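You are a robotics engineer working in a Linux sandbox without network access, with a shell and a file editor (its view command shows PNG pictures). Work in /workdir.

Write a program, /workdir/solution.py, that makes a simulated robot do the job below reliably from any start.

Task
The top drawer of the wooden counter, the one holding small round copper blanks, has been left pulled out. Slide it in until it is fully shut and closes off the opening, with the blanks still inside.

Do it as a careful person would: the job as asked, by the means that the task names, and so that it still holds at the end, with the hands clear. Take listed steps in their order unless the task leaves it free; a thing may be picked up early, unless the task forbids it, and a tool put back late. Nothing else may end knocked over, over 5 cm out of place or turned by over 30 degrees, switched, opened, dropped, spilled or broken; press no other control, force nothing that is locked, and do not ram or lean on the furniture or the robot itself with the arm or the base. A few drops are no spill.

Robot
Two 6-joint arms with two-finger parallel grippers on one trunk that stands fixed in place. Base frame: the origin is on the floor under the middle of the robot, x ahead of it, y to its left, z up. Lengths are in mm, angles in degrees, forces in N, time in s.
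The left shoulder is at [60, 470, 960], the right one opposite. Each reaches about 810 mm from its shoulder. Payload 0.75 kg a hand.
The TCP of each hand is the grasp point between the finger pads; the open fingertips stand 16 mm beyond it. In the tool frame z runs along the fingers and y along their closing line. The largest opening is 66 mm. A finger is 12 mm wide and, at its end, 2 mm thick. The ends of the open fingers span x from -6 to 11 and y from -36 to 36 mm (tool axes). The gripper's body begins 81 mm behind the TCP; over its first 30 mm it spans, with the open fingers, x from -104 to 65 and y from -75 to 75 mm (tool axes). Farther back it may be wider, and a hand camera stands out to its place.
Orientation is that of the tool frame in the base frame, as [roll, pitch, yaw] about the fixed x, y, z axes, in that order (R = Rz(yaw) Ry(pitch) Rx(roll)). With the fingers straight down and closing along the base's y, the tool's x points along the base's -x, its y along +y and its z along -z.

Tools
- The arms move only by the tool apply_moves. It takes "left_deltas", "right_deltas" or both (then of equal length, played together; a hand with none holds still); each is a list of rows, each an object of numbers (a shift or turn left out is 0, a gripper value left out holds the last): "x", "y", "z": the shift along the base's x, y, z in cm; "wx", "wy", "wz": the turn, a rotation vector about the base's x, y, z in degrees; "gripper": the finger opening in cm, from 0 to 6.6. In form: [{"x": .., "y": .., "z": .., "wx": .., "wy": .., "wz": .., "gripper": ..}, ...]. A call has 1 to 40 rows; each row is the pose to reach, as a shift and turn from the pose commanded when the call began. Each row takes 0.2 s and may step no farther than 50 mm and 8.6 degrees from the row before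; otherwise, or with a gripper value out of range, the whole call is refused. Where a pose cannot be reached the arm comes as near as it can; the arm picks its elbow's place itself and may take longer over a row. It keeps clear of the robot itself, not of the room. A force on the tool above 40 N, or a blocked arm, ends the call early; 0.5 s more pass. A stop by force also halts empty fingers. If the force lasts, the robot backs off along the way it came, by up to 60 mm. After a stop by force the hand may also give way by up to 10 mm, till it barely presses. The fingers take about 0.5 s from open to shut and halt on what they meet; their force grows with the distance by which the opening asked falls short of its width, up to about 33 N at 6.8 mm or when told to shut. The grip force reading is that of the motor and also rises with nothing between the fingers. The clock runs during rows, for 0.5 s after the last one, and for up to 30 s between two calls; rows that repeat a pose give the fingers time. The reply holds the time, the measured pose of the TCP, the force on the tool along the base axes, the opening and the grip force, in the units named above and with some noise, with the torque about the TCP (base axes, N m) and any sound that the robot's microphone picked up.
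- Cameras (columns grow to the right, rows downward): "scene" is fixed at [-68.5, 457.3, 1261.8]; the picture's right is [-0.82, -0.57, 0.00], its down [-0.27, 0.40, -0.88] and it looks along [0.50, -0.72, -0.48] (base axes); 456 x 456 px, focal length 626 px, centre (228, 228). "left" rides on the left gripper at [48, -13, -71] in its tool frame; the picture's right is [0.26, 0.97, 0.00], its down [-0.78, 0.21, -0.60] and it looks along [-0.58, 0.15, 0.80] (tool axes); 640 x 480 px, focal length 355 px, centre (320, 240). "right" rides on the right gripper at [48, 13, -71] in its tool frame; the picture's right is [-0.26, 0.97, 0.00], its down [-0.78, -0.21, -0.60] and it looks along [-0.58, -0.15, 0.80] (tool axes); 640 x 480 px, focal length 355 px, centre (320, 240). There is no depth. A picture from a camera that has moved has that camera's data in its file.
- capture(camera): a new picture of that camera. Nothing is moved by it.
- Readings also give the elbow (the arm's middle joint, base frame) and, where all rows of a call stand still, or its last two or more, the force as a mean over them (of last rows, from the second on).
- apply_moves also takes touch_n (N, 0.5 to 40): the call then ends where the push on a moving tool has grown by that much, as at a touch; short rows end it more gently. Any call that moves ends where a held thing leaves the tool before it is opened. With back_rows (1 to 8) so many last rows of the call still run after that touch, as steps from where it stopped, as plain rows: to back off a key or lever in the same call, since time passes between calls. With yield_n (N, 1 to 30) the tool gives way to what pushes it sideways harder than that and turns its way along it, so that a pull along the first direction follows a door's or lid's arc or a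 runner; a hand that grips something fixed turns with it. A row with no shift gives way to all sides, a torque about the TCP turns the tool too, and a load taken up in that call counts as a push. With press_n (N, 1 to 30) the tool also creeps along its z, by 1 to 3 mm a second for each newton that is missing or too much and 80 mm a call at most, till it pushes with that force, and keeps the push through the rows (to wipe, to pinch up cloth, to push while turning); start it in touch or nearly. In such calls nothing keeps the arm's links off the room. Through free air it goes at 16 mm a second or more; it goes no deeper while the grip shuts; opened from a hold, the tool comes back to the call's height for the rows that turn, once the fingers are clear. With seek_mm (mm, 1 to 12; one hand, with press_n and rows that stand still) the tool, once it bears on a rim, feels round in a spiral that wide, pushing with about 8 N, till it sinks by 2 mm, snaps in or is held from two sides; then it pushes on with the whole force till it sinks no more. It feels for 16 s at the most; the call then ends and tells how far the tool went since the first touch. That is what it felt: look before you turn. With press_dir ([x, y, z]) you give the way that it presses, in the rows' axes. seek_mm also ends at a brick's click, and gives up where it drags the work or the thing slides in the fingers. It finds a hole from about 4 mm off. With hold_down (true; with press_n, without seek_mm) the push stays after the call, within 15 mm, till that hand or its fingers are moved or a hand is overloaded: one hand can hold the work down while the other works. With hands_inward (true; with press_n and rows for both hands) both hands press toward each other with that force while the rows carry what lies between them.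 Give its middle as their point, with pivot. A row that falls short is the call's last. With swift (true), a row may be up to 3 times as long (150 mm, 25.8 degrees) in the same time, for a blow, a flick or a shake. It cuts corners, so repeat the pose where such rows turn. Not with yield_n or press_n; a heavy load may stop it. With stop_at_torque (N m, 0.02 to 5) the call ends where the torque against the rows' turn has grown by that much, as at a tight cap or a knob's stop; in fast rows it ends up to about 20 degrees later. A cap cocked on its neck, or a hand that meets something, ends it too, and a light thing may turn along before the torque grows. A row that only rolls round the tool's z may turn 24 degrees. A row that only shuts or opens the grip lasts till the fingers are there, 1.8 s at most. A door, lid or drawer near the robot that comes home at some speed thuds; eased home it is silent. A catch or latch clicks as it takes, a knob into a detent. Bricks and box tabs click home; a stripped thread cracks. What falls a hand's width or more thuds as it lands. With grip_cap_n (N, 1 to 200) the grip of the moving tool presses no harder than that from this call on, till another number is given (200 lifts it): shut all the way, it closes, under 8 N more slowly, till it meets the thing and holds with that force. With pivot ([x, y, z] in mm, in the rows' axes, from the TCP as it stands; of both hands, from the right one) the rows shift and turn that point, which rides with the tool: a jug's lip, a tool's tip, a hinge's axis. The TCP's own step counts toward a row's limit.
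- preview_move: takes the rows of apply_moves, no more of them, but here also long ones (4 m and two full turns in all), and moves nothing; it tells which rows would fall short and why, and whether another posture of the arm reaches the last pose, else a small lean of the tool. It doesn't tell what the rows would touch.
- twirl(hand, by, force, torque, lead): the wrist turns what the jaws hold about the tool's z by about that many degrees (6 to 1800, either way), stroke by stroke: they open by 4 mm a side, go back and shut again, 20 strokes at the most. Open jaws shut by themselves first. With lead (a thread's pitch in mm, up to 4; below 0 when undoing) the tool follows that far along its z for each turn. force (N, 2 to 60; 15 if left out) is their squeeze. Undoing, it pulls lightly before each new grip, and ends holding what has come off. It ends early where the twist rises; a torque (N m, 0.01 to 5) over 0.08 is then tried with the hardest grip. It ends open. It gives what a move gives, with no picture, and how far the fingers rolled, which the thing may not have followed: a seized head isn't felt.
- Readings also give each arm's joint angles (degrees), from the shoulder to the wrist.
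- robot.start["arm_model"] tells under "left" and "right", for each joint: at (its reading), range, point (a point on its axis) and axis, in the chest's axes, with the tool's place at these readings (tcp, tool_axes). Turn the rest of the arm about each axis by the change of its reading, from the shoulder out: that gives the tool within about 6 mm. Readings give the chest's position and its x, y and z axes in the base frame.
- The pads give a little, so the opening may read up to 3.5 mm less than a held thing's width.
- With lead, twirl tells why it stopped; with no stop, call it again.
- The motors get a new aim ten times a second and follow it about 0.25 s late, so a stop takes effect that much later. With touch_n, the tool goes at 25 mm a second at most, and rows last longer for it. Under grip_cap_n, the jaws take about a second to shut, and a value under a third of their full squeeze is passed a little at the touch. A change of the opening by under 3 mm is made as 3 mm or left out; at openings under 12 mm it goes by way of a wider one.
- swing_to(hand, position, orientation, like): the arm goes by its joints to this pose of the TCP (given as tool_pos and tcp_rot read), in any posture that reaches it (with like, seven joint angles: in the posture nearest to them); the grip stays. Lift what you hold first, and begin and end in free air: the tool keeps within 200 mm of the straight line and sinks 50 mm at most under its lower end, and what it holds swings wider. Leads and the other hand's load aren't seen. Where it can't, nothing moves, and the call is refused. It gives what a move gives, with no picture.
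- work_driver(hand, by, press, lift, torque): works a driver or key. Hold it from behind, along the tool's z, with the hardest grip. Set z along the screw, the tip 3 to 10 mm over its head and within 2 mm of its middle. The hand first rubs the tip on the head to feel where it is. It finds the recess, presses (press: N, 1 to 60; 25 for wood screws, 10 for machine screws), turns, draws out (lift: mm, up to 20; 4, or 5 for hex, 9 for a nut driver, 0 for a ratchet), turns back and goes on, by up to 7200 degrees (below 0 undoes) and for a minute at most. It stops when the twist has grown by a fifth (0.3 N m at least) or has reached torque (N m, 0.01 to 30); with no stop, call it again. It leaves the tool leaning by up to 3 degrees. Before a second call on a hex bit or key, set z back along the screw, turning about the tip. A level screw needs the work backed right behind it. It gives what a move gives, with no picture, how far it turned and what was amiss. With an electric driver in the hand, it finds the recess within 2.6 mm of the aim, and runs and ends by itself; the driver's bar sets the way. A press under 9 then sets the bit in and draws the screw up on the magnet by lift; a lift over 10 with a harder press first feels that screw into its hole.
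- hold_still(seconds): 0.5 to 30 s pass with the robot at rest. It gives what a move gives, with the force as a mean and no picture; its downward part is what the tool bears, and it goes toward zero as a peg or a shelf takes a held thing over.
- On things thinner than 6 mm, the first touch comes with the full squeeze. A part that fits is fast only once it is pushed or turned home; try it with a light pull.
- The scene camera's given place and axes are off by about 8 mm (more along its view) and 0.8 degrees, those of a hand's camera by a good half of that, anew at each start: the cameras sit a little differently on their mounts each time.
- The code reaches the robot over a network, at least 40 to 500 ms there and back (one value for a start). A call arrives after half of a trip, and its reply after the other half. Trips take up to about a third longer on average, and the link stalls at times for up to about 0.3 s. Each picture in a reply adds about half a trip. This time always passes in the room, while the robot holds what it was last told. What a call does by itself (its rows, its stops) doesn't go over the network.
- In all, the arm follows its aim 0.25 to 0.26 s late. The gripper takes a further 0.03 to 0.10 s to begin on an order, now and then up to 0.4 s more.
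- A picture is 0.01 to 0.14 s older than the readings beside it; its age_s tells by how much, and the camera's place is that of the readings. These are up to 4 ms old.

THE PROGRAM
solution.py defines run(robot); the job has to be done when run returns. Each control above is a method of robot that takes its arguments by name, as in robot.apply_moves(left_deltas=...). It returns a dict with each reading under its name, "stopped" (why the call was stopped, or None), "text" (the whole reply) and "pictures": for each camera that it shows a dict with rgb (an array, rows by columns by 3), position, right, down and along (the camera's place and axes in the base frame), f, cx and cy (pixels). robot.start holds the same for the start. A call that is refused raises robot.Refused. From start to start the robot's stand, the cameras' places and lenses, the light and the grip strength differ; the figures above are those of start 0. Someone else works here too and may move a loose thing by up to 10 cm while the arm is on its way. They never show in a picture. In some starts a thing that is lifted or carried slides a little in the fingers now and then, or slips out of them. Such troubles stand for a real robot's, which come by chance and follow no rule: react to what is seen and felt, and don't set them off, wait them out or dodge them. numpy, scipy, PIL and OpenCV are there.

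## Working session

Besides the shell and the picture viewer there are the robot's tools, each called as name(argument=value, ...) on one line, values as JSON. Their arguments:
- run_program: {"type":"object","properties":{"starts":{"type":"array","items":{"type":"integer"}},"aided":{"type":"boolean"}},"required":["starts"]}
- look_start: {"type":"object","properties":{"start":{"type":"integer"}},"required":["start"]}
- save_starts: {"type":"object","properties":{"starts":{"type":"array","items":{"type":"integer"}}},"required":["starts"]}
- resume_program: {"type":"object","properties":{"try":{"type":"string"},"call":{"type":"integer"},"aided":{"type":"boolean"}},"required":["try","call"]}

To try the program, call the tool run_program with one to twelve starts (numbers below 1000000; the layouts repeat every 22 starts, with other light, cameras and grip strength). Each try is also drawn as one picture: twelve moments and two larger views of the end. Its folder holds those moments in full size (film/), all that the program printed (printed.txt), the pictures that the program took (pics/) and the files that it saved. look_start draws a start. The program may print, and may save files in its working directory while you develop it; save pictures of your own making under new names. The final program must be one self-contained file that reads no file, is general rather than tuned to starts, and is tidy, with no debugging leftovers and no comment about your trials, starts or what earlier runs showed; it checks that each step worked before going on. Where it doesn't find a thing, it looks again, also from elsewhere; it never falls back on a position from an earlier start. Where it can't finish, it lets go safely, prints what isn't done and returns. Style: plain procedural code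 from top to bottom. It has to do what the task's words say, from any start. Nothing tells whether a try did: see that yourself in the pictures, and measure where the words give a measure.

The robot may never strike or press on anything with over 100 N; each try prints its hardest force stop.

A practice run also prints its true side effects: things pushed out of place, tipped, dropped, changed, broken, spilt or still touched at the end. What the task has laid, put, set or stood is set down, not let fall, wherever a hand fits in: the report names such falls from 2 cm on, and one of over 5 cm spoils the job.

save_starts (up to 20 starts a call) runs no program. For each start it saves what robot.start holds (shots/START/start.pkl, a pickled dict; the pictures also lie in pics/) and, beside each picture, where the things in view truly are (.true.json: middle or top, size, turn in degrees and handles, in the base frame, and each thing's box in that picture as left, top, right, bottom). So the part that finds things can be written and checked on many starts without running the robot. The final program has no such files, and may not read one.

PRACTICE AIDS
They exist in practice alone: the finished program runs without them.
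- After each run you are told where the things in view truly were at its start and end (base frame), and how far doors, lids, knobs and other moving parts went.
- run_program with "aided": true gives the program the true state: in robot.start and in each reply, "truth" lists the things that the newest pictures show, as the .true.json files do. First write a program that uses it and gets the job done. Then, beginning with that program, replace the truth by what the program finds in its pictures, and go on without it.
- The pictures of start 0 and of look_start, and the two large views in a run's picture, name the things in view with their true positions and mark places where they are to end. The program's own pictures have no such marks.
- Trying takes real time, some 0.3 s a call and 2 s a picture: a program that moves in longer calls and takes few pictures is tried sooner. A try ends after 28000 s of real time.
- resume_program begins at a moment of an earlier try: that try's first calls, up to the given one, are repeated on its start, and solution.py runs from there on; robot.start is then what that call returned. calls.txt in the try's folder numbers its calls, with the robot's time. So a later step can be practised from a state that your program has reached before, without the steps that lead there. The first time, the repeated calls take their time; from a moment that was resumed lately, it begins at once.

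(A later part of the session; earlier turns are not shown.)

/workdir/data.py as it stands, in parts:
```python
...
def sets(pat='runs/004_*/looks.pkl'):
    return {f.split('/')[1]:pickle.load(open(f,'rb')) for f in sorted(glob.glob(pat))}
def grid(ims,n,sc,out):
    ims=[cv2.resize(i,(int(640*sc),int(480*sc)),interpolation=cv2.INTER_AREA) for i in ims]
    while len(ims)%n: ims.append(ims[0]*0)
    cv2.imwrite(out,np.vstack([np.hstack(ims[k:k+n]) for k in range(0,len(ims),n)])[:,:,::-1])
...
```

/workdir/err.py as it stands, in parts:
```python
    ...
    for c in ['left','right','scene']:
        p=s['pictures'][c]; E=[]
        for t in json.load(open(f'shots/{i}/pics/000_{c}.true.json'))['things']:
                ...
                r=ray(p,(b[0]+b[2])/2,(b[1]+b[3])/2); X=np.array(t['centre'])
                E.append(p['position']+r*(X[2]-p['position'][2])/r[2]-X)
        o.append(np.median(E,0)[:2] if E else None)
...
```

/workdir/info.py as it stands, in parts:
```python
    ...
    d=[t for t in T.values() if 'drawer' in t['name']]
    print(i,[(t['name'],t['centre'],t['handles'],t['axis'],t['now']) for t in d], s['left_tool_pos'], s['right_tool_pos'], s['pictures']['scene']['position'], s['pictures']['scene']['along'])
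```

View /workdir/v.png

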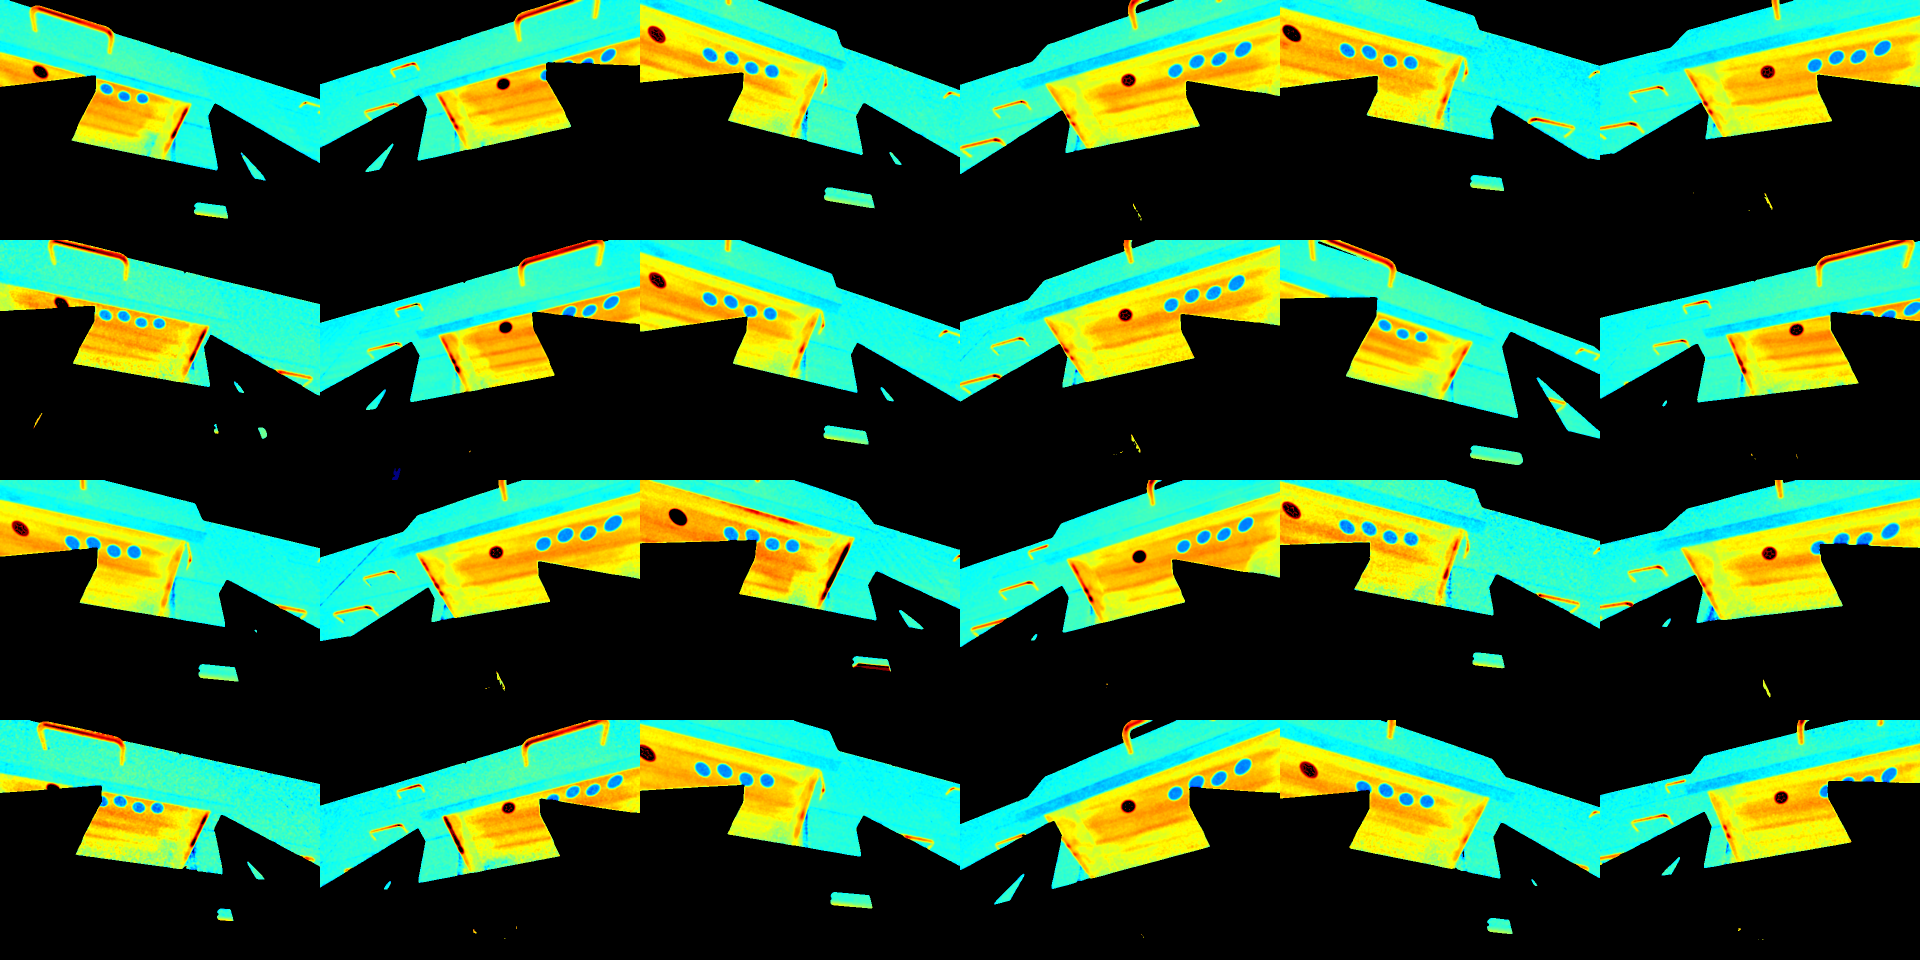

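```bash
cd /workdir; cp solution.py explore.py; cat > solution.py <<'E'
"""Slide the pulled-out drawer shut with closed fingertips and check that it ends flush.

Lengths are in mm, angles in degrees, in the robot's base frame. The robot faces the
counter, so the drawer's front runs along y and the drawer shuts along x.
"""
import cv2
import numpy as np
from scipy import ndimage
from scipy.spatial.transform import Rotation

SIDE = {"left": 1, "right": -1}
TIP = np.array([0.0, 0.0, 16.0])  # the fingertips in the tool frame
OPEN, CLOSED = 6.6, 0.0           # finger openings, cm

# Fingertip places (x, outward y, z) above the robot's own stand.
LOOK_PLACES = [(290, 130, 1015), (200, 130, 1015), (330, 200, 1060),
               (210, 200, 1060), (370, 130, 1060), (160, 130, 970)]
REST_PLACE = (250, 300, 1015)
LOOK_TILT = 5

# The fingers point steeply down while the hand is by the stand, and nearly ahead once
# there is room, so that the hand stays clear of the overhanging countertop.
PUSH_X = (300, 430)
PUSH_TILT = (25, 68)
PUSH_BELOW_TOP = (48, 62)
STANDOFF = 65          # from the inner edge of the drawer's front to where the fingers go down
SEAT_FORCES = (9, 15, 22)  # N beyond the sliding force, one for each attempt
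FLUSH = 5              # how far the handle may stand out from its neighbour's

# Pictures are redrawn so that every line along y becomes a row. A row is a bearing from
# straight down toward x; a column is y per unit of distance in the x-z plane.
BEARINGS = np.radians(np.arange(-10, 75, 0.15))
SLANTS = np.arange(-1.8, 1.8, 0.003)
UNSEEN, GREY, BROWN, YELLOW = range(4)


# ---------------------------------------------------------------- seeing

def sort_colours(rgb):
    """Label the pixels GREY, BROWN (fronts, copper) or YELLOW (pale wood, brass)."""
    soft = cv2.GaussianBlur(rgb.astype(np.float32), (0, 0), 1.2) + 1
    bright = soft.max(axis=2)
    neutral = soft[(np.ptp(soft, axis=2) < 0.3 * bright) & (bright > 60) & (bright < 240)]
    if len(neutral):
        soft /= np.median(neutral / neutral.mean(axis=1, keepdims=True), axis=0)
    red, green, blue = np.moveaxis(soft, 2, 0)
    warm = red - blue > np.maximum(0.25 * red, 12)
    yellow = green - blue > 0.52 * (red - blue)
    return np.where(warm, np.where(yellow, YELLOW, BROWN), GREY).astype(np.uint8)


def true_axes(picture, labels):
    """The camera's axes, turned so that the furniture's edges run along x, y and z."""
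    axes = np.array([picture["right"], picture["down"], picture["along"]])
    grey = cv2.cvtColor(picture["rgb"], cv2.COLOR_RGB2GRAY)
    fingers = ndimage.binary_opening((cv2.blur(grey, (5, 5)) < 65) & (labels == GREY), iterations=10)
    on_wood = (ndimage.binary_dilation(labels != GREY, iterations=4)
               & ~ndimage.binary_dilation(fingers, iterations=8))
    found = cv2.createLineSegmentDetector().detect(grey)[0]
    if found is None:
        return axes
    ends = found.reshape(-1, 2, 2)
    length = np.linalg.norm(ends[:, 0] - ends[:, 1], axis=1)
    column, row = np.clip(ends.mean(axis=1), 0, np.array(grey.shape[::-1]) - 1).astype(int).T
    keep = (length > 25) & on_wood[row, column]
    if not keep.any():
        return axes
    flat = (ends[keep] - [picture["cx"], picture["cy"]]) / picture["f"]
    rays = np.dstack([flat, np.ones(flat.shape[:2])]) @ axes
    normals = np.cross(rays[:, 0], rays[:, 1])
    normals /= np.linalg.norm(normals, axis=1, keepdims=True)
    turn = Rotation.identity()
    for tolerance in np.radians(np.geomspace(6, 0.5, 14)):
        turned = turn.apply(normals)
        direction = np.eye(3)[np.abs(turned).argmin(axis=1)]
        miss = (turned * direction).sum(axis=1)
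        weight = np.minimum(length[keep], 200) / 8 / (1 + (miss / tolerance) ** 2)
        system = np.vstack([np.cross(turned, direction) * weight[:, None], np.eye(3)])
        wanted = -np.concatenate([miss * weight, turn.as_rotvec()])
        turn = Rotation.from_rotvec(np.linalg.lstsq(system, wanted, rcond=None)[0]) * turn
    return turn.apply(axes)


def take_view(robot, hand):
    """The hand camera's place, and its colour labels over BEARINGS and SLANTS."""
    picture = robot.capture(camera=hand)["pictures"][hand]
    labels = sort_colours(picture["rgb"])
    bearing, slant = np.meshgrid(BEARINGS, SLANTS, indexing="ij")
    rays = np.dstack([np.sin(bearing), slant, -np.cos(bearing)]) @ true_axes(picture, labels).T
    pixels = picture["f"] * rays[..., :2] / np.maximum(rays[..., 2:], 0.05)
    pixels += [picture["cx"] - 0.5, picture["cy"] - 0.5]
    view = cv2.remap(labels, pixels.astype(np.float32), None, cv2.INTER_NEAREST, borderValue=UNSEEN)
    return np.array(picture["position"]), view


def edge_row(before, after, span=8):
    """The row of the longest straight edge between two masks, or None."""
    votes = np.convolve((before[:-span] & after[span:]).sum(axis=1), np.ones(span) / span)
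    return int(votes.argmax()) if votes.max() > 50 else None


def countertop_row(view):
    """The row at which the countertop's lower front edge hides the wood, or None."""
    return edge_row(view >= BROWN, view == GREY)


def drawer_inside(view):
    """The mask of the open drawer's pale inside, or None."""
    filled = ndimage.binary_fill_holes(view == YELLOW).astype(np.uint8)
    patches, count = ndimage.label(cv2.morphologyEx(filled, cv2.MORPH_OPEN, np.ones((25, 25))))
    if count == 0:
        return None
    return patches == 1 + np.bincount(patches.ravel())[1:].argmax()


def count_blanks(view, inside):
    """How many round copper patches lie on the pale wood."""
    patches, _ = ndimage.label(inside & (view == BROWN))
    shapes = [patches[box] > 0 for box in ndimage.find_objects(patches)]
    return sum(s.size > 150 and s.mean() > 0.65 and max(s.shape) < 2 * min(s.shape) for s in shapes)


def triangulate(sightings):
    """The (x, z) of a line along y from (camera, row) pairs; None unless they agree."""
    while len(sightings) >= 2:
        bearing = BEARINGS[[row for _, row in sightings]]
        if np.ptp(bearing) < np.radians(6):
            break
        normals = np.column_stack([np.cos(bearing), np.sin(bearing)])
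        offsets = (normals * [camera[::2] for camera, _ in sightings]).sum(axis=1)
        point = np.linalg.lstsq(normals, offsets, rcond=None)[0]
        miss = np.abs(normals @ point - offsets)
        if miss.max() < 12:
            return point if len(sightings) >= 3 else None
        sightings = [s for i, s in enumerate(sightings) if i != miss.argmax()]
    return None


def measure_drawer(views):
    """The open drawer's geometry from several views, or None."""
    fronts, counters, spans, blanks = [], [], [], 0
    for camera, view in views:
        row = countertop_row(view)
        if row is not None:
            counters.append((camera, row))
        inside = drawer_inside(view)
        row = None if inside is None else edge_row(view == BROWN, inside)
        if row is not None:
            fronts.append((camera, row))
            spans.append((camera, SLANTS[inside.any(axis=0)][[0, -1]]))
            blanks = max(blanks, count_blanks(view, inside))
    front, counter = triangulate(fronts), triangulate(counters)
    if front is None or counter is None:
        return None
    sides = [camera[1] + slants * np.linalg.norm(front - camera[::2]) for camera, slants in spans]
    just_below_countertop = abs(counter[1] - front[1]) < 50
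    if not just_below_countertop or front[0] > counter[0] or np.ptp(sides) < 200:
        return None
    return {"front_x": front[0], "top_z": front[1], "counter_x": counter[0], "blanks": blanks,
            "middle_y": (np.min(sides) + np.max(sides)) / 2, "width": np.ptp(sides)}


def handle_lead(camera, view, drawer):
    """How far the drawer's handle stands out beyond its neighbour's, or None."""
    limit = countertop_row(view)
    if limit is None:
        return None
    drop = camera[2] - (drawer["top_z"] - PUSH_BELOW_TOP[1])
    patches, _ = ndimage.label(ndimage.binary_closing(view[:limit] == YELLOW, iterations=2))
    own, others = [], []
    for number, (rows, columns) in enumerate(ndimage.find_objects(patches), start=1):
        shape = patches[rows, columns] == number
        if shape.shape[1] < max(50, shape.shape[0]):
            continue
        bar = BEARINGS[rows.start + int(np.median(shape.argmax(axis=0)))]
        y = camera[1] + SLANTS[columns].mean() * drop / np.cos(bar)
        ours = abs(y - drawer["middle_y"]) < drawer["width"] / 2
        (own if ours else others).append(drop * np.tan(bar))
    if not own or not others:
        return None
    lead = max(others) - max(own)
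    return lead if lead > -3 * FLUSH else None


# ---------------------------------------------------------------- moving

def tool_pose(state, hand):
    turn = Rotation.from_euler("xyz", state[hand + "_tcp_rot"], degrees=True)
    return np.array(state[hand + "_tool_pos"]), turn


def fingertips(state, hand):
    position, turn = tool_pose(state, hand)
    return position + turn.apply(TIP)


def move(robot, state, goals, tilt, gripper, step=25, **options):
    """Take each hand's fingertips straight to its goal, tilted forward from straight down."""
    goal_turn = Rotation.from_euler("xyz", [180, tilt, 180], degrees=True)
    changes, count = {}, 1
    for hand, goal in goals.items():
        position, turn = tool_pose(state, hand)
        shift = goal - goal_turn.apply(TIP) - position
        twist = (goal_turn * turn.inv()).as_rotvec(degrees=True)
        changes[hand] = np.concatenate([shift / 10, twist])
        count = max(count, np.linalg.norm(shift) / step, np.linalg.norm(twist) / 5)
    count = min(int(np.ceil(count)), 38)
    shares = np.minimum(np.arange(1, count + 3) / count, 1)
    for hand, change in changes.items():
        options[hand + "_deltas"] = [
            dict(zip(("x", "y", "z", "wx", "wy", "wz"), (change * share).tolist()), gripper=gripper)
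            for share in shares]
    return robot.apply_moves(**options)


def mirrored(place, hands=SIDE):
    return {hand: np.array(place) * [1, SIDE[hand], 1] for hand in hands}


def push_pose(x, y, drawer):
    """The fingertips' place and the tilt for pushing on the drawer's front at x."""
    z = drawer["top_z"] - np.interp(x, PUSH_X, PUSH_BELOW_TOP)
    return np.array([x, y, z]), np.interp(x, PUSH_X, PUSH_TILT)


# ---------------------------------------------------------------- the steps

def find_drawer(robot, state):
    """Look with both hands from one place after another till the drawer is measured."""
    views, drawer = [], None
    for place in LOOK_PLACES:
        state = move(robot, state, mirrored(place), LOOK_TILT, OPEN)
        views += [take_view(robot, hand) for hand in SIDE]
        drawer = measure_drawer(views) or drawer
        if drawer and drawer["blanks"]:
            break
    return state, drawer


def push_home(robot, state, hand, drawer, seat_force):
    """Push beside the handle till the drawer stops, then draw back.

    Also returns the x at which the fingertips were stopped, or None if they never pushed.
    """
    y = drawer["middle_y"] + SIDE[hand] * 0.3 * drawer["width"]
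    x = drawer["front_x"] - STANDOFF
    start, tilt = push_pose(x, y, drawer)
    above = np.array([x, y, drawer["top_z"] + 60])
    state = move(robot, state, {hand: above}, tilt, CLOSED)
    if not state["stopped"]:
        state = move(robot, state, {hand: start}, tilt, CLOSED, step=5, touch_n=20)
    if np.linalg.norm(fingertips(state, hand) - start) > 20:
        print("The fingers did not get down in front of the drawer:", state["stopped"])
        return move(robot, state, {hand: above}, tilt, CLOSED), None

    # Slide till the front is nearly under the countertop.
    ease_from = drawer["counter_x"] - 20
    while x < ease_from:
        x = min(x + 35, ease_from)
        goal, tilt = push_pose(x, y, drawer)
        state = move(robot, state, {hand: goal}, tilt, CLOSED, step=5)
        if state["stopped"] or fingertips(state, hand)[0] < x - 25:
            print("The drawer jammed on its way in:", state["stopped"])
            break
    else:
        # Creep the rest of the way, till the front takes the seating force.
        goal = fingertips(state, hand) + [76, 0, 0]
        state = move(robot, state, {hand: goal}, tilt, CLOSED, step=2, touch_n=seat_force)

    reached = fingertips(state, hand)
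    back, tilt = push_pose(max(reached[0] - 90, start[0]), y, drawer)
    state = move(robot, state, {hand: back}, tilt, CLOSED, step=15)
    back[2] = above[2]
    return move(robot, state, {hand: back}, tilt, CLOSED), reached[0]


def measure_lead(robot, state, hand, drawer):
    """Look at the drawer's handle and its neighbour's, from elsewhere if need be."""
    for back, outward, up, tilt in ((195, 0.52, 85, 25), (220, 0.45, 70, 28), (210, 0.6, 120, 15)):
        place = np.array([drawer["counter_x"] - back,
                          drawer["middle_y"] + SIDE[hand] * outward * drawer["width"],
                          drawer["top_z"] + up])
        state = move(robot, state, {hand: place}, tilt, OPEN)
        lead = handle_lead(*take_view(robot, hand), drawer)
        if lead is not None:
            break
    return state, lead


def run(robot):
    state, drawer = robot.start, None
    verdict = "Not done: the open drawer was not found."
    try:
        for seat_force in SEAT_FORCES:
            state, seen = find_drawer(robot, state)
            drawer = seen or drawer
            if drawer is None:
                break
            print("Drawer:", ", ".join(f"{name} {value:.0f}" for name, value in drawer.items()))
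            hand, idle = ("left", "right") if drawer["middle_y"] >= 0 else ("right", "left")
            state = move(robot, state, mirrored(REST_PLACE, [idle]), LOOK_TILT, OPEN)
            state, stop_x = push_home(robot, state, hand, drawer, seat_force)
            verdict = "Not done: the drawer could not be confirmed as fully shut."
            if stop_x is None:
                continue
            drawer["front_x"] = min(stop_x, drawer["counter_x"] + 20)
            state, lead = measure_lead(robot, state, hand, drawer)
            if lead is not None and lead < FLUSH:
                verdict = f"Done: the drawer is shut, within {abs(lead):.1f} mm of its neighbour."
                break
            print("The drawer's handle is not seen level with its neighbour's; lead:", lead)
    except robot.Refused as refusal:
        verdict = f"Not done: a move was refused ({refusal})."
    print(verdict)
E
cat > t2.py <<'E'
import sys,time; from data import *; import solution as S
np.set_printoptions(precision=1, suppress=True, linewidth=200)
class F:
    def __init__(s,p): s.p=p
    def capture(s,camera): return {'pictures':{camera:s.p}}
for k,d in sets().items():
    H=d['H']; t=time.time()
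    V={(c,x):S.take_view(F(d[c,x]),c) for c in('left','right') for x in(340,275,210)}
    t=(time.time()-t)/6
    for xs in [(275,210),(340,210)]:
        r=S.measure_drawer([V[c,x] for x in xs for c in('left','right')])
        print(k,xs,None if r is None else np.array([r['front_x']-H[0],r['top_z'],r['counter_x']-H[0],r['middle_y']-H[1],r['width'],r['blanks']]),end=' ')
    print([None if (l:=S.handle_lead(*S.take_view(F(v),kk[1]),r)) is None else round(float(l),1) for kk,v in d.items() if kk[0] in('end','end2')],'%.2f'%t)
E
python3 t2.py
```

```text
004_start0 (275, 210) [ 53.  857.5 202.7  -0.7 423.3   3. ] 004_start0 (340, 210) [ 52.6 857.9 202.9  -1.5 422.4   4. ] [1.2, 1.3] 0.16
004_start1 (275, 210) [ 53.6 864.4 195.1   9.9 423.8   4. ] 004_start1 (340, 210) [ 57.1 859.3 203.1   6.8 431.9   4. ] [1.2, 0.0] 0.14
004_start13 (275, 210) [ 55.2 861.3 203.2   9.3 423.7   4. ] 004_start13 (340, 210) [ 55.3 861.  204.5   8.9 425.7   4. ] [0.0, 0.0] 0.13
004_start15 (275, 210) [ 55.2 855.6 205.4  -1.6 425.6   4. ] 004_start15 (340, 210) [ 56.2 854.5 206.6  -1.7 427.4   4. ] [0.0, 0.0] 0.12
004_start23 (275, 210) [ 55.9 856.8 206.8   7.4 430.3   4. ] 004_start23 (340, 210) [ 55.2 857.8 205.6   6.9 430.    4. ] [0.0, 0.0] 0.11
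004_start28 (275, 210) [ 37.7 869.7 158.7   1.8 403.3   3. ] 004_start28 (340, 210) [ 42.6 863.4 189.8   0.1 411.3   3. ] [None, None] 0.11
004_start32 (275, 210) [ 52.6 857.1 201.6   8.2 419.5   4. ] 004_start32 (340, 210) [ 60.1 845.8 202.7   3.9 432.6   4. ] [0.0, 0.0] 0.12
004_start33 (275, 210) [ 47.4 861.1 195.5   3.9 423.8   4. ] 004_start33 (340, 210) [ 62.9 835.7 201.    3.3 449.3   4. ] [0.0, 1.5] 0.12
004_start35 (275, 210) [ 48.1 862.1 201.5   8.  421.6   4. ] 004_start35 (340, 210) None Traceback (most recent call last):
  File "/workdir/t2.py", line 13, in <module>
    print([None if (l:=S.handle_lead(*S.take_view(F(v),kk[1]),r)) is None else round(float(l),1) for kk,v in d.items() if kk[0] in('end','end2')],'%.2f'%t)
                       ~~~~~~~~~~~~~^^^^^^^^^^^^^^^^^^^^^^^^^^^^
  File "/workdir/solution.py", line 168, in handle_lead
    drop = camera[2] - (drawer["top_z"] - PUSH_BELOW_TOP[1])
                        ~~~~~~^^^^^^^^^
TypeError: 'NoneType' object is not subscriptable
```

```bash
cd /workdir; cat > t3.py <<'E'
import sys,time; from data import *; import solution as S
np.set_printoptions(precision=1, suppress=True, linewidth=200)
class F:
    def __init__(s,p): s.p=p
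    def capture(s,camera): return {'pictures':{camera:s.p}}
pal=np.array([[0,0,0],[120,120,120],[150,70,20],[255,230,80]],np.uint8)
ims=[]
for k,d in sets().items():
    H=d['H']; o=[]
    for c in('left','right'):
        for x in(340,275,210):
            cam,v=S.take_view(F(d[c,x]),c)
            ins=S.drawer_inside(v); r=S.edge_row(v==S.BROWN,ins); q=S.countertop_row(v)
            e=lambda r,X,Z: np.nan if r is None else np.degrees(S.BEARINGS[r]-np.arctan2(X-cam[0],cam[2]-Z))
            o.append('%5.1f %5.1f |'%(e(r,H[0]+56,862),e(q,H[0]+203,868)))
            if k[9:] in('28','33','35') :
                im=pal[v].copy()
                if r: im[r]=(255,0,0)
                if q: im[q]=(0,0,255)
                ims.append(im[:,200:1000])
    print('%-12s'%k,*o)
grid(ims,6,0.5,'v.png')
E
python3 t3.py
```

```text
004_start0    -0.7  -0.6 |  -0.8  -0.5 |  -0.8  -0.5 |  -1.4  -0.5 |  -1.2  -0.4 |  -1.0  -0.4 |
004_start1    13.1  -0.2 |  -0.5  -0.2 |  -0.5  -0.3 |   0.2   0.7 |  -0.0   0.4 |   0.3   0.6 |
004_start13   13.5   0.7 |   0.2   0.4 |   0.2   0.3 |  -0.2  -0.2 |  -0.6  -0.1 |  -0.7  -0.1 |
004_start15   -0.1  -0.4 |  -0.7  -0.6 |  -0.8  -0.7 |  -1.0  -0.4 |  -0.9  -0.3 |  -0.9  -0.3 |
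004_start23   13.5  -0.5 |  -0.4  -0.7 |  -0.5  -0.7 |  -0.4  -0.1 |  -0.5  -0.0 |  -0.7  -0.3 |
004_start28   -4.1  -2.2 |  -3.4  -1.9 |  -2.4  -1.3 |  -1.6   0.1 |  -1.1   0.2 |  -1.0   0.1 |
004_start32   12.2  -0.8 |  -1.7  -0.6 |  -1.3  -0.4 |   0.4  -0.1 |  -0.5  -0.4 |  -1.0  -0.4 |
004_start33   11.7  -2.0 |  -3.0  -1.8 |  -2.8  -1.5 |   0.8  -0.5 |  -0.2  -0.7 |  -0.7  -0.8 |
004_start35   12.4  -0.4 |  -1.1  -0.2 |  -0.9  -0.2 |  11.4  -1.2 |  -2.2  -0.8 |  -1.7  -0.7 |
004_start37   -0.3  -0.1 |  -0.4  -0.0 |  -0.3  -0.2 |  -0.2   0.3 |  -0.2   0.2 |  -0.3   0.3 |
004_start4    11.9  -1.4 |  -2.1  -1.3 |  -2.0  -1.0 |  -1.3  -0.3 |  -1.4  -0.2 |  -1.0  -0.2 |
004_start8    -1.6  -0.5 |  -1.5  -0.2 |  -1.1  -0.2 |  -1.6  -1.8 |  -1.8  -1.2 |  -1.9  -1.2 |
```

View /workdir/v.png

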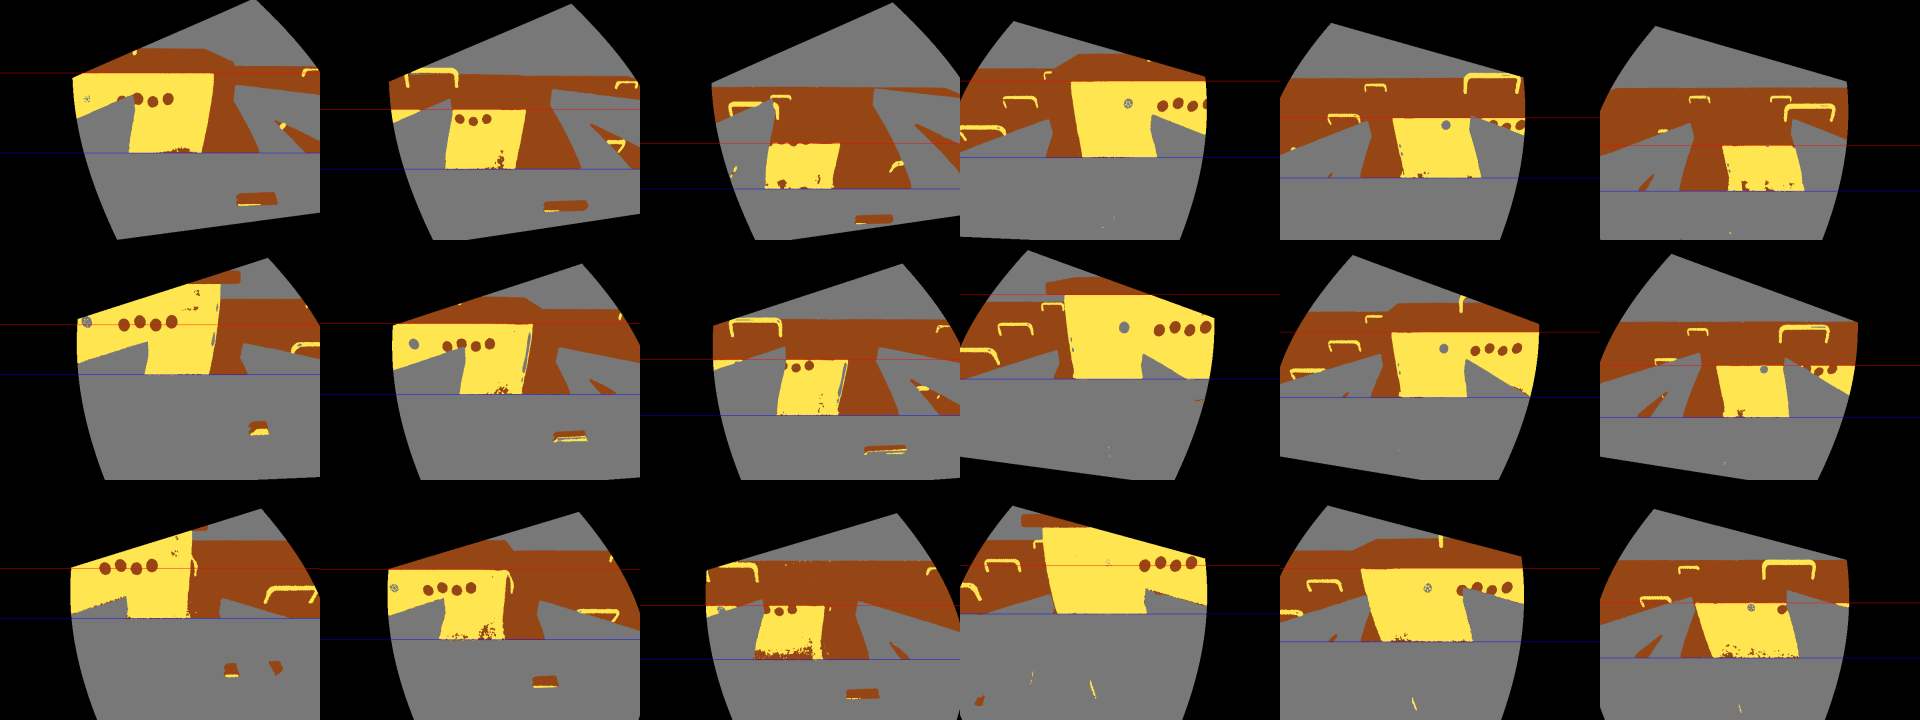

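```bash
cd /workdir; python3 - <<'E'
s=open('solution.py').read()
a=s.index('def triangulate('); b=s.index('def handle_lead(')
s=s[:a]+'''def triangulate(sightings):
    """The (x, z) of a line along y from one camera's (place, row) pairs, or None."""
    while len(sightings) >= 2:
        bearing = BEARINGS[[row for _, row in sightings]]
        if np.ptp(bearing) < np.radians(5):
            break
        normals = np.column_stack([np.cos(bearing), np.sin(bearing)])
        offsets = (normals * [camera[::2] for camera, _ in sightings]).sum(axis=1)
        point = np.linalg.lstsq(normals, offsets, rcond=None)[0]
        miss = np.abs(normals @ point - offsets)
        if miss.max() < 6:
            return point
        sightings = [s for i, s in enumerate(sightings) if i != miss.argmax()]
    return None


def agreed_line(sightings):
    """The mean of both hands' triangulations of a line; None unless they agree."""
    left, right = (triangulate(sightings[hand]) for hand in SIDE)
    if left is None or right is None or np.linalg.norm(left - right) > 45:
        return None
    return (left + right) / 2


def measure_drawer(views):
    """The open drawer's geometry from (hand, camera place, view) triples, or None."""
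    fronts, counters = {hand: [] for hand in SIDE}, {hand: [] for hand in SIDE}
    spans, blanks = [], 0
    for hand, camera, view in views:
        row = countertop_row(view)
        if row is not None:
            counters[hand].append((camera, row))
        inside = drawer_inside(view)
        row = None if inside is None else edge_row((view == BROWN) & ~inside, inside)
        if row is not None:
            fronts[hand].append((camera, row))
            spans.append((camera, SLANTS[inside.any(axis=0)][[0, -1]]))
            blanks = max(blanks, count_blanks(view, inside))
    front, counter = agreed_line(fronts), agreed_line(counters)
    if front is None or counter is None:
        return None
    sides = [camera[1] + slants * np.linalg.norm(front - camera[::2]) for camera, slants in spans]
    just_below_countertop = abs(counter[1] - front[1]) < 50
    if not just_below_countertop or front[0] > counter[0] or np.ptp(sides) < 200:
        return None
    return {"front_x": front[0], "top_z": front[1], "counter_x": counter[0], "blanks": blanks,
            "middle_y": (np.min(sides) + np.max(sides)) / 2, "width": np.ptp(sides)}


'''+s[b:]
s=s.replace("views += [take_view(robot, hand) for hand in SIDE]","views += [(hand, *take_view(robot, hand)) for hand in SIDE]")
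s=s.replace("[(290, 130, 1015), (200, 130, 1015), (330, 200, 1060),","[(295, 130, 1015), (190, 130, 1015), (330, 200, 1060),")
s=s.replace('''ease_from = drawer["counter_x"] - 20''','''ease_from = drawer["counter_x"] - 30''')
s=s.replace('''        goal = fingertips(state, hand) + [76, 0, 0]
        state = move(robot, state, {hand: goal}, tilt, CLOSED, step=2, touch_n=seat_force)
''','''        for length in (76, 40):
            goal = fingertips(state, hand) + [length, 0, 0]
            state = move(robot, state, {hand: goal}, tilt, CLOSED, step=2, touch_n=seat_force)
            if state["stopped"]:
                break
''')
open('solution.py','w').write(s)
E
cat > t2.py <<'E'
import sys,time; from data import *; import solution as S
np.set_printoptions(precision=1, suppress=True, linewidth=200)
class F:
    def __init__(s,p): s.p=p
    def capture(s,camera): return {'pictures':{camera:s.p}}
pal=np.array([[0,0,0],[120,120,120],[150,70,20],[255,230,80]],np.uint8); ims=[]
for k,d in sets().items():
    H=d['H']
    V={(c,x):S.take_view(F(d[c,x]),c) for c in('left','right') for x in(340,275,210)}
    print('%-12s'%k,end='')
    for xs in [(340,210),(340,275,210),(275,210)]:
        r=S.measure_drawer([(c,*V[c,x]) for x in xs for c in('left','right')])
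        print(None if r is None else np.array([r['front_x']-H[0],r['top_z'],r['counter_x']-H[0],r['middle_y']-H[1],r['width'],r['blanks']]),end=' ')
    E=[S.take_view(F(v),kk[1]) for kk,v in d.items() if kk[0] in('end','end2')]
    ims+=[pal[e[1]][:,150:1050] for e in E]
    print([None if (l:=S.handle_lead(*e,r)) is None else round(float(l),1) for e in E])
grid(ims,6,0.5,'v.png')
E
python3 t2.py
```

```text
004_start0  [ 52.7 857.8 202.9  -1.5 422.5   4. ] [ 52.7 857.9 202.9  -0.9 423.6   4. ] [ 53.3 857.2 202.6  -0.7 423.6   3. ] [1.2, 1.3]
004_start1  [ 55.9 860.9 204.2   7.1 430.5   4. ] [ 55.7 860.8 204.1   7.3 430.9   4. ] [ 54.1 863.4 200.    9.7 424.7   4. ] [1.2, 0.0]
004_start13 None [ 56.6 859.  204.8   8.2 426.9   4. ] [ 55.9 860.1 204.4   9.  424.7   4. ] [0.0, 0.0]
004_start15 [ 56.4 854.2 207.   -1.7 427.6   4. ] [ 56.3 854.2 206.9  -1.7 427.6   4. ] [ 55.3 855.5 206.7  -1.6 425.7   4. ] [0.0, 0.0]
004_start23 [ 57.6 854.3 206.    6.1 433.2   4. ] [ 57.4 854.2 206.1   6.3 433.8   4. ] [ 56.  856.7 207.1   7.4 430.4   4. ] [0.0, 0.0]
004_start28 [ 43.4 861.9 194.    0.2 412.5   3. ] [ 43.3 862.  193.5   0.3 412.7   3. ] None Traceback (most recent call last):
  File "/workdir/t2.py", line 16, in <module>
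    print([None if (l:=S.handle_lead(*e,r)) is None else round(float(l),1) for e in E])
                       ~~~~~~~~~~~~~^^^^^^
  File "/workdir/solution.py", line 177, in handle_lead
    drop = camera[2] - (drawer["top_z"] - PUSH_BELOW_TOP[1])
                        ~~~~~~^^^^^^^^^
TypeError: 'NoneType' object is not subscriptable
```

View /workdir/v.png

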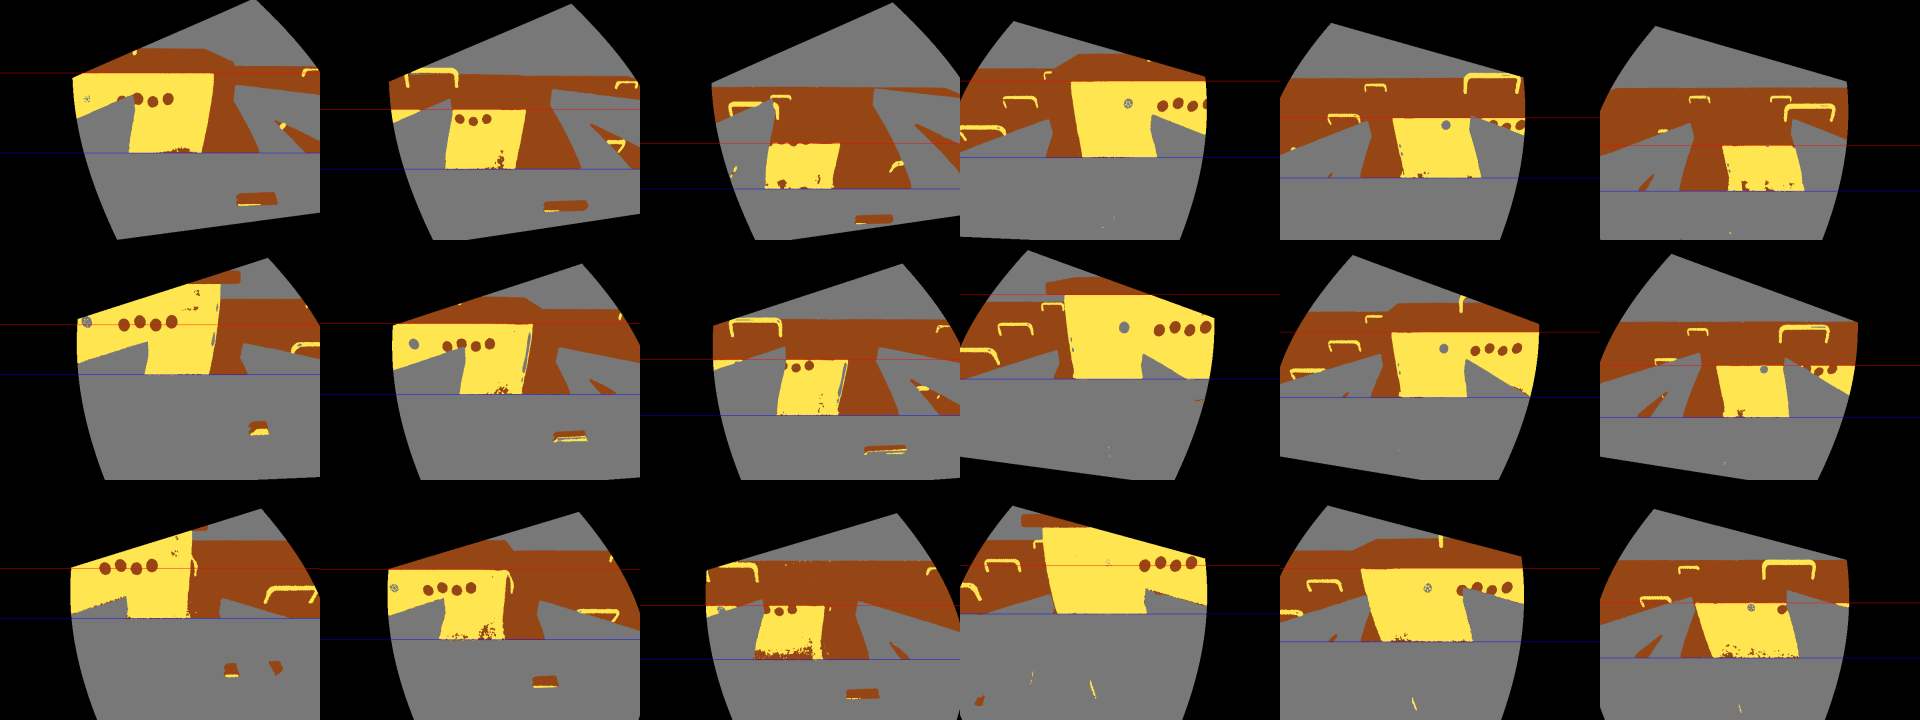

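```bash
cd /workdir; sed -i 's/\[(340,210),(340,275,210),(275,210)\]/[(340,210),(275,210),(340,275,210)]/' t2.py; python3 t2.py
```

```text
004_start0  [ 52.7 857.8 202.9  -1.5 422.5   4. ] [ 53.3 857.2 202.6  -0.7 423.6   3. ] [ 52.7 857.9 202.9  -0.9 423.6   4. ] [1.2, 1.3]
004_start1  [ 55.9 860.9 204.2   7.1 430.5   4. ] [ 54.1 863.4 200.    9.7 424.7   4. ] [ 55.7 860.8 204.1   7.3 430.9   4. ] [1.2, 0.0]
004_start13 None [ 55.9 860.1 204.4   9.  424.7   4. ] [ 56.6 859.  204.8   8.2 426.9   4. ] [0.0, 0.0]
004_start15 [ 56.4 854.2 207.   -1.7 427.6   4. ] [ 55.3 855.5 206.7  -1.6 425.7   4. ] [ 56.3 854.2 206.9  -1.7 427.6   4. ] [0.0, 0.0]
004_start23 [ 57.6 854.3 206.    6.1 433.2   4. ] [ 56.  856.7 207.1   7.4 430.4   4. ] [ 57.4 854.2 206.1   6.3 433.8   4. ] [0.0, 0.0]
004_start28 [ 43.4 861.9 194.    0.2 412.5   3. ] None [ 43.3 862.  193.5   0.3 412.7   3. ] [None, None]
004_start32 [ 55.2 853.1 203.    5.3 426.1   4. ] [ 53.6 855.5 202.2   7.8 420.9   4. ] [ 55.  852.9 203.    5.5 426.6   4. ] [0.0, 0.0]
004_start33 [ 53.6 849.7 202.7   3.  436.1   4. ] [ 52.6 851.1 200.4   4.1 432.1   4. ] [ 53.4 849.6 202.6   3.  436.2   4. ] [0.0, 1.4]
004_start35 None [ 48.6 861.2 201.5   7.8 422.4   4. ] [ 49.1 860.2 197.    5.6 427.2   4. ] [0.0, 0.0]
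004_start37 [ 55.3 860.3 204.8   2.6 427.4   4. ] None [ 55.4 860.3 204.4   2.4 427.8   4. ] [0.0, 1.3]
004_start4  None [ 48.5 859.6 198.4   7.1 423.2   3. ] [ 49.4 858.1 199.    3.9 430.3   3. ] [None, 0.0]
004_start8  [ 49.9 857.8 196.1   4.5 411.6   4. ] [ 49.1 859.  202.4   3.5 409.1   3. ] [ 49.8 857.7 196.1   4.4 411.9   4. ] [1.2, 0.0]
```

View /workdir/v.png

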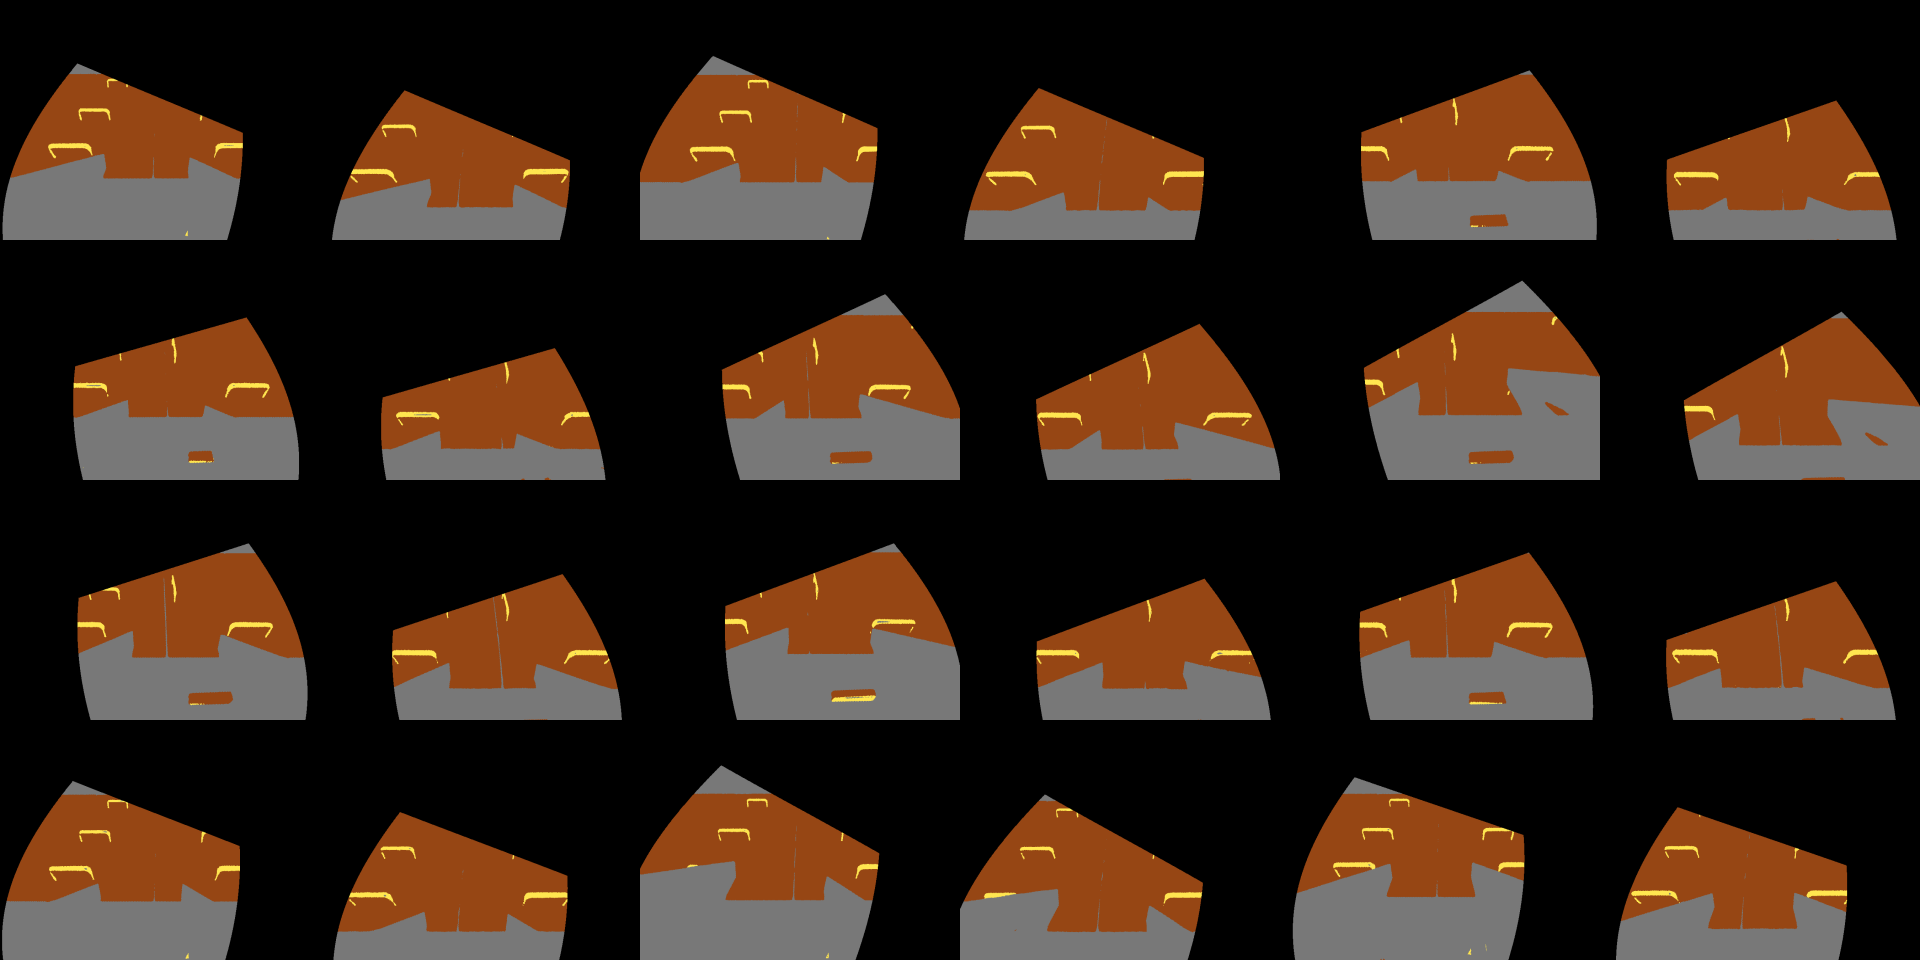

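```bash
cd /workdir; python3 - <<'E'
s=open('solution.py').read()
s=s.replace("PUSH_X = (300, 430)\nPUSH_TILT = (25, 68)\nPUSH_BELOW_TOP = (48, 62)","PUSH_X = (285, 430)\nPUSH_TILT = (20, 68)\nPUSH_BELOW_TOP = (38, 58)")
s=s.replace("((195, 0.52, 85, 25), (220, 0.45, 70, 28), (210, 0.6, 120, 15))","((195, 0.52, 85, 36), (200, 0.58, 130, 36), (220, 0.45, 70, 32))")
open('clean.py','w').write(s)
E
cat > dbg_tail.py <<'E'


_run = run
class _Log:
    def __init__(self, r): self.r = r; self.start = r.start; self.Refused = r.Refused; self.lines = []
    def capture(self, **k): return self.r.capture(**k)
    def apply_moves(self, **k):
        s = self.r.apply_moves(**k)
        for h in SIDE:
            if h + "_deltas" in k:
                self.lines.append(f"{s['clock']} {h} n{len(k[h+'_deltas'])} tip {np.round(fingertips(s,h))} rot {s[h+'_tcp_rot']} F {s[h+'_force']} {s.get('heard') or ''} {s['stopped'] or ''}")
        return s
def run(robot):
    L = _Log(robot)
    try: _run(L)
    finally: open("log.txt", "w").write("\n".join(L.lines) + "\n")
E
cat clean.py dbg_tail.py > solution.py
```

```text
(no output)
```

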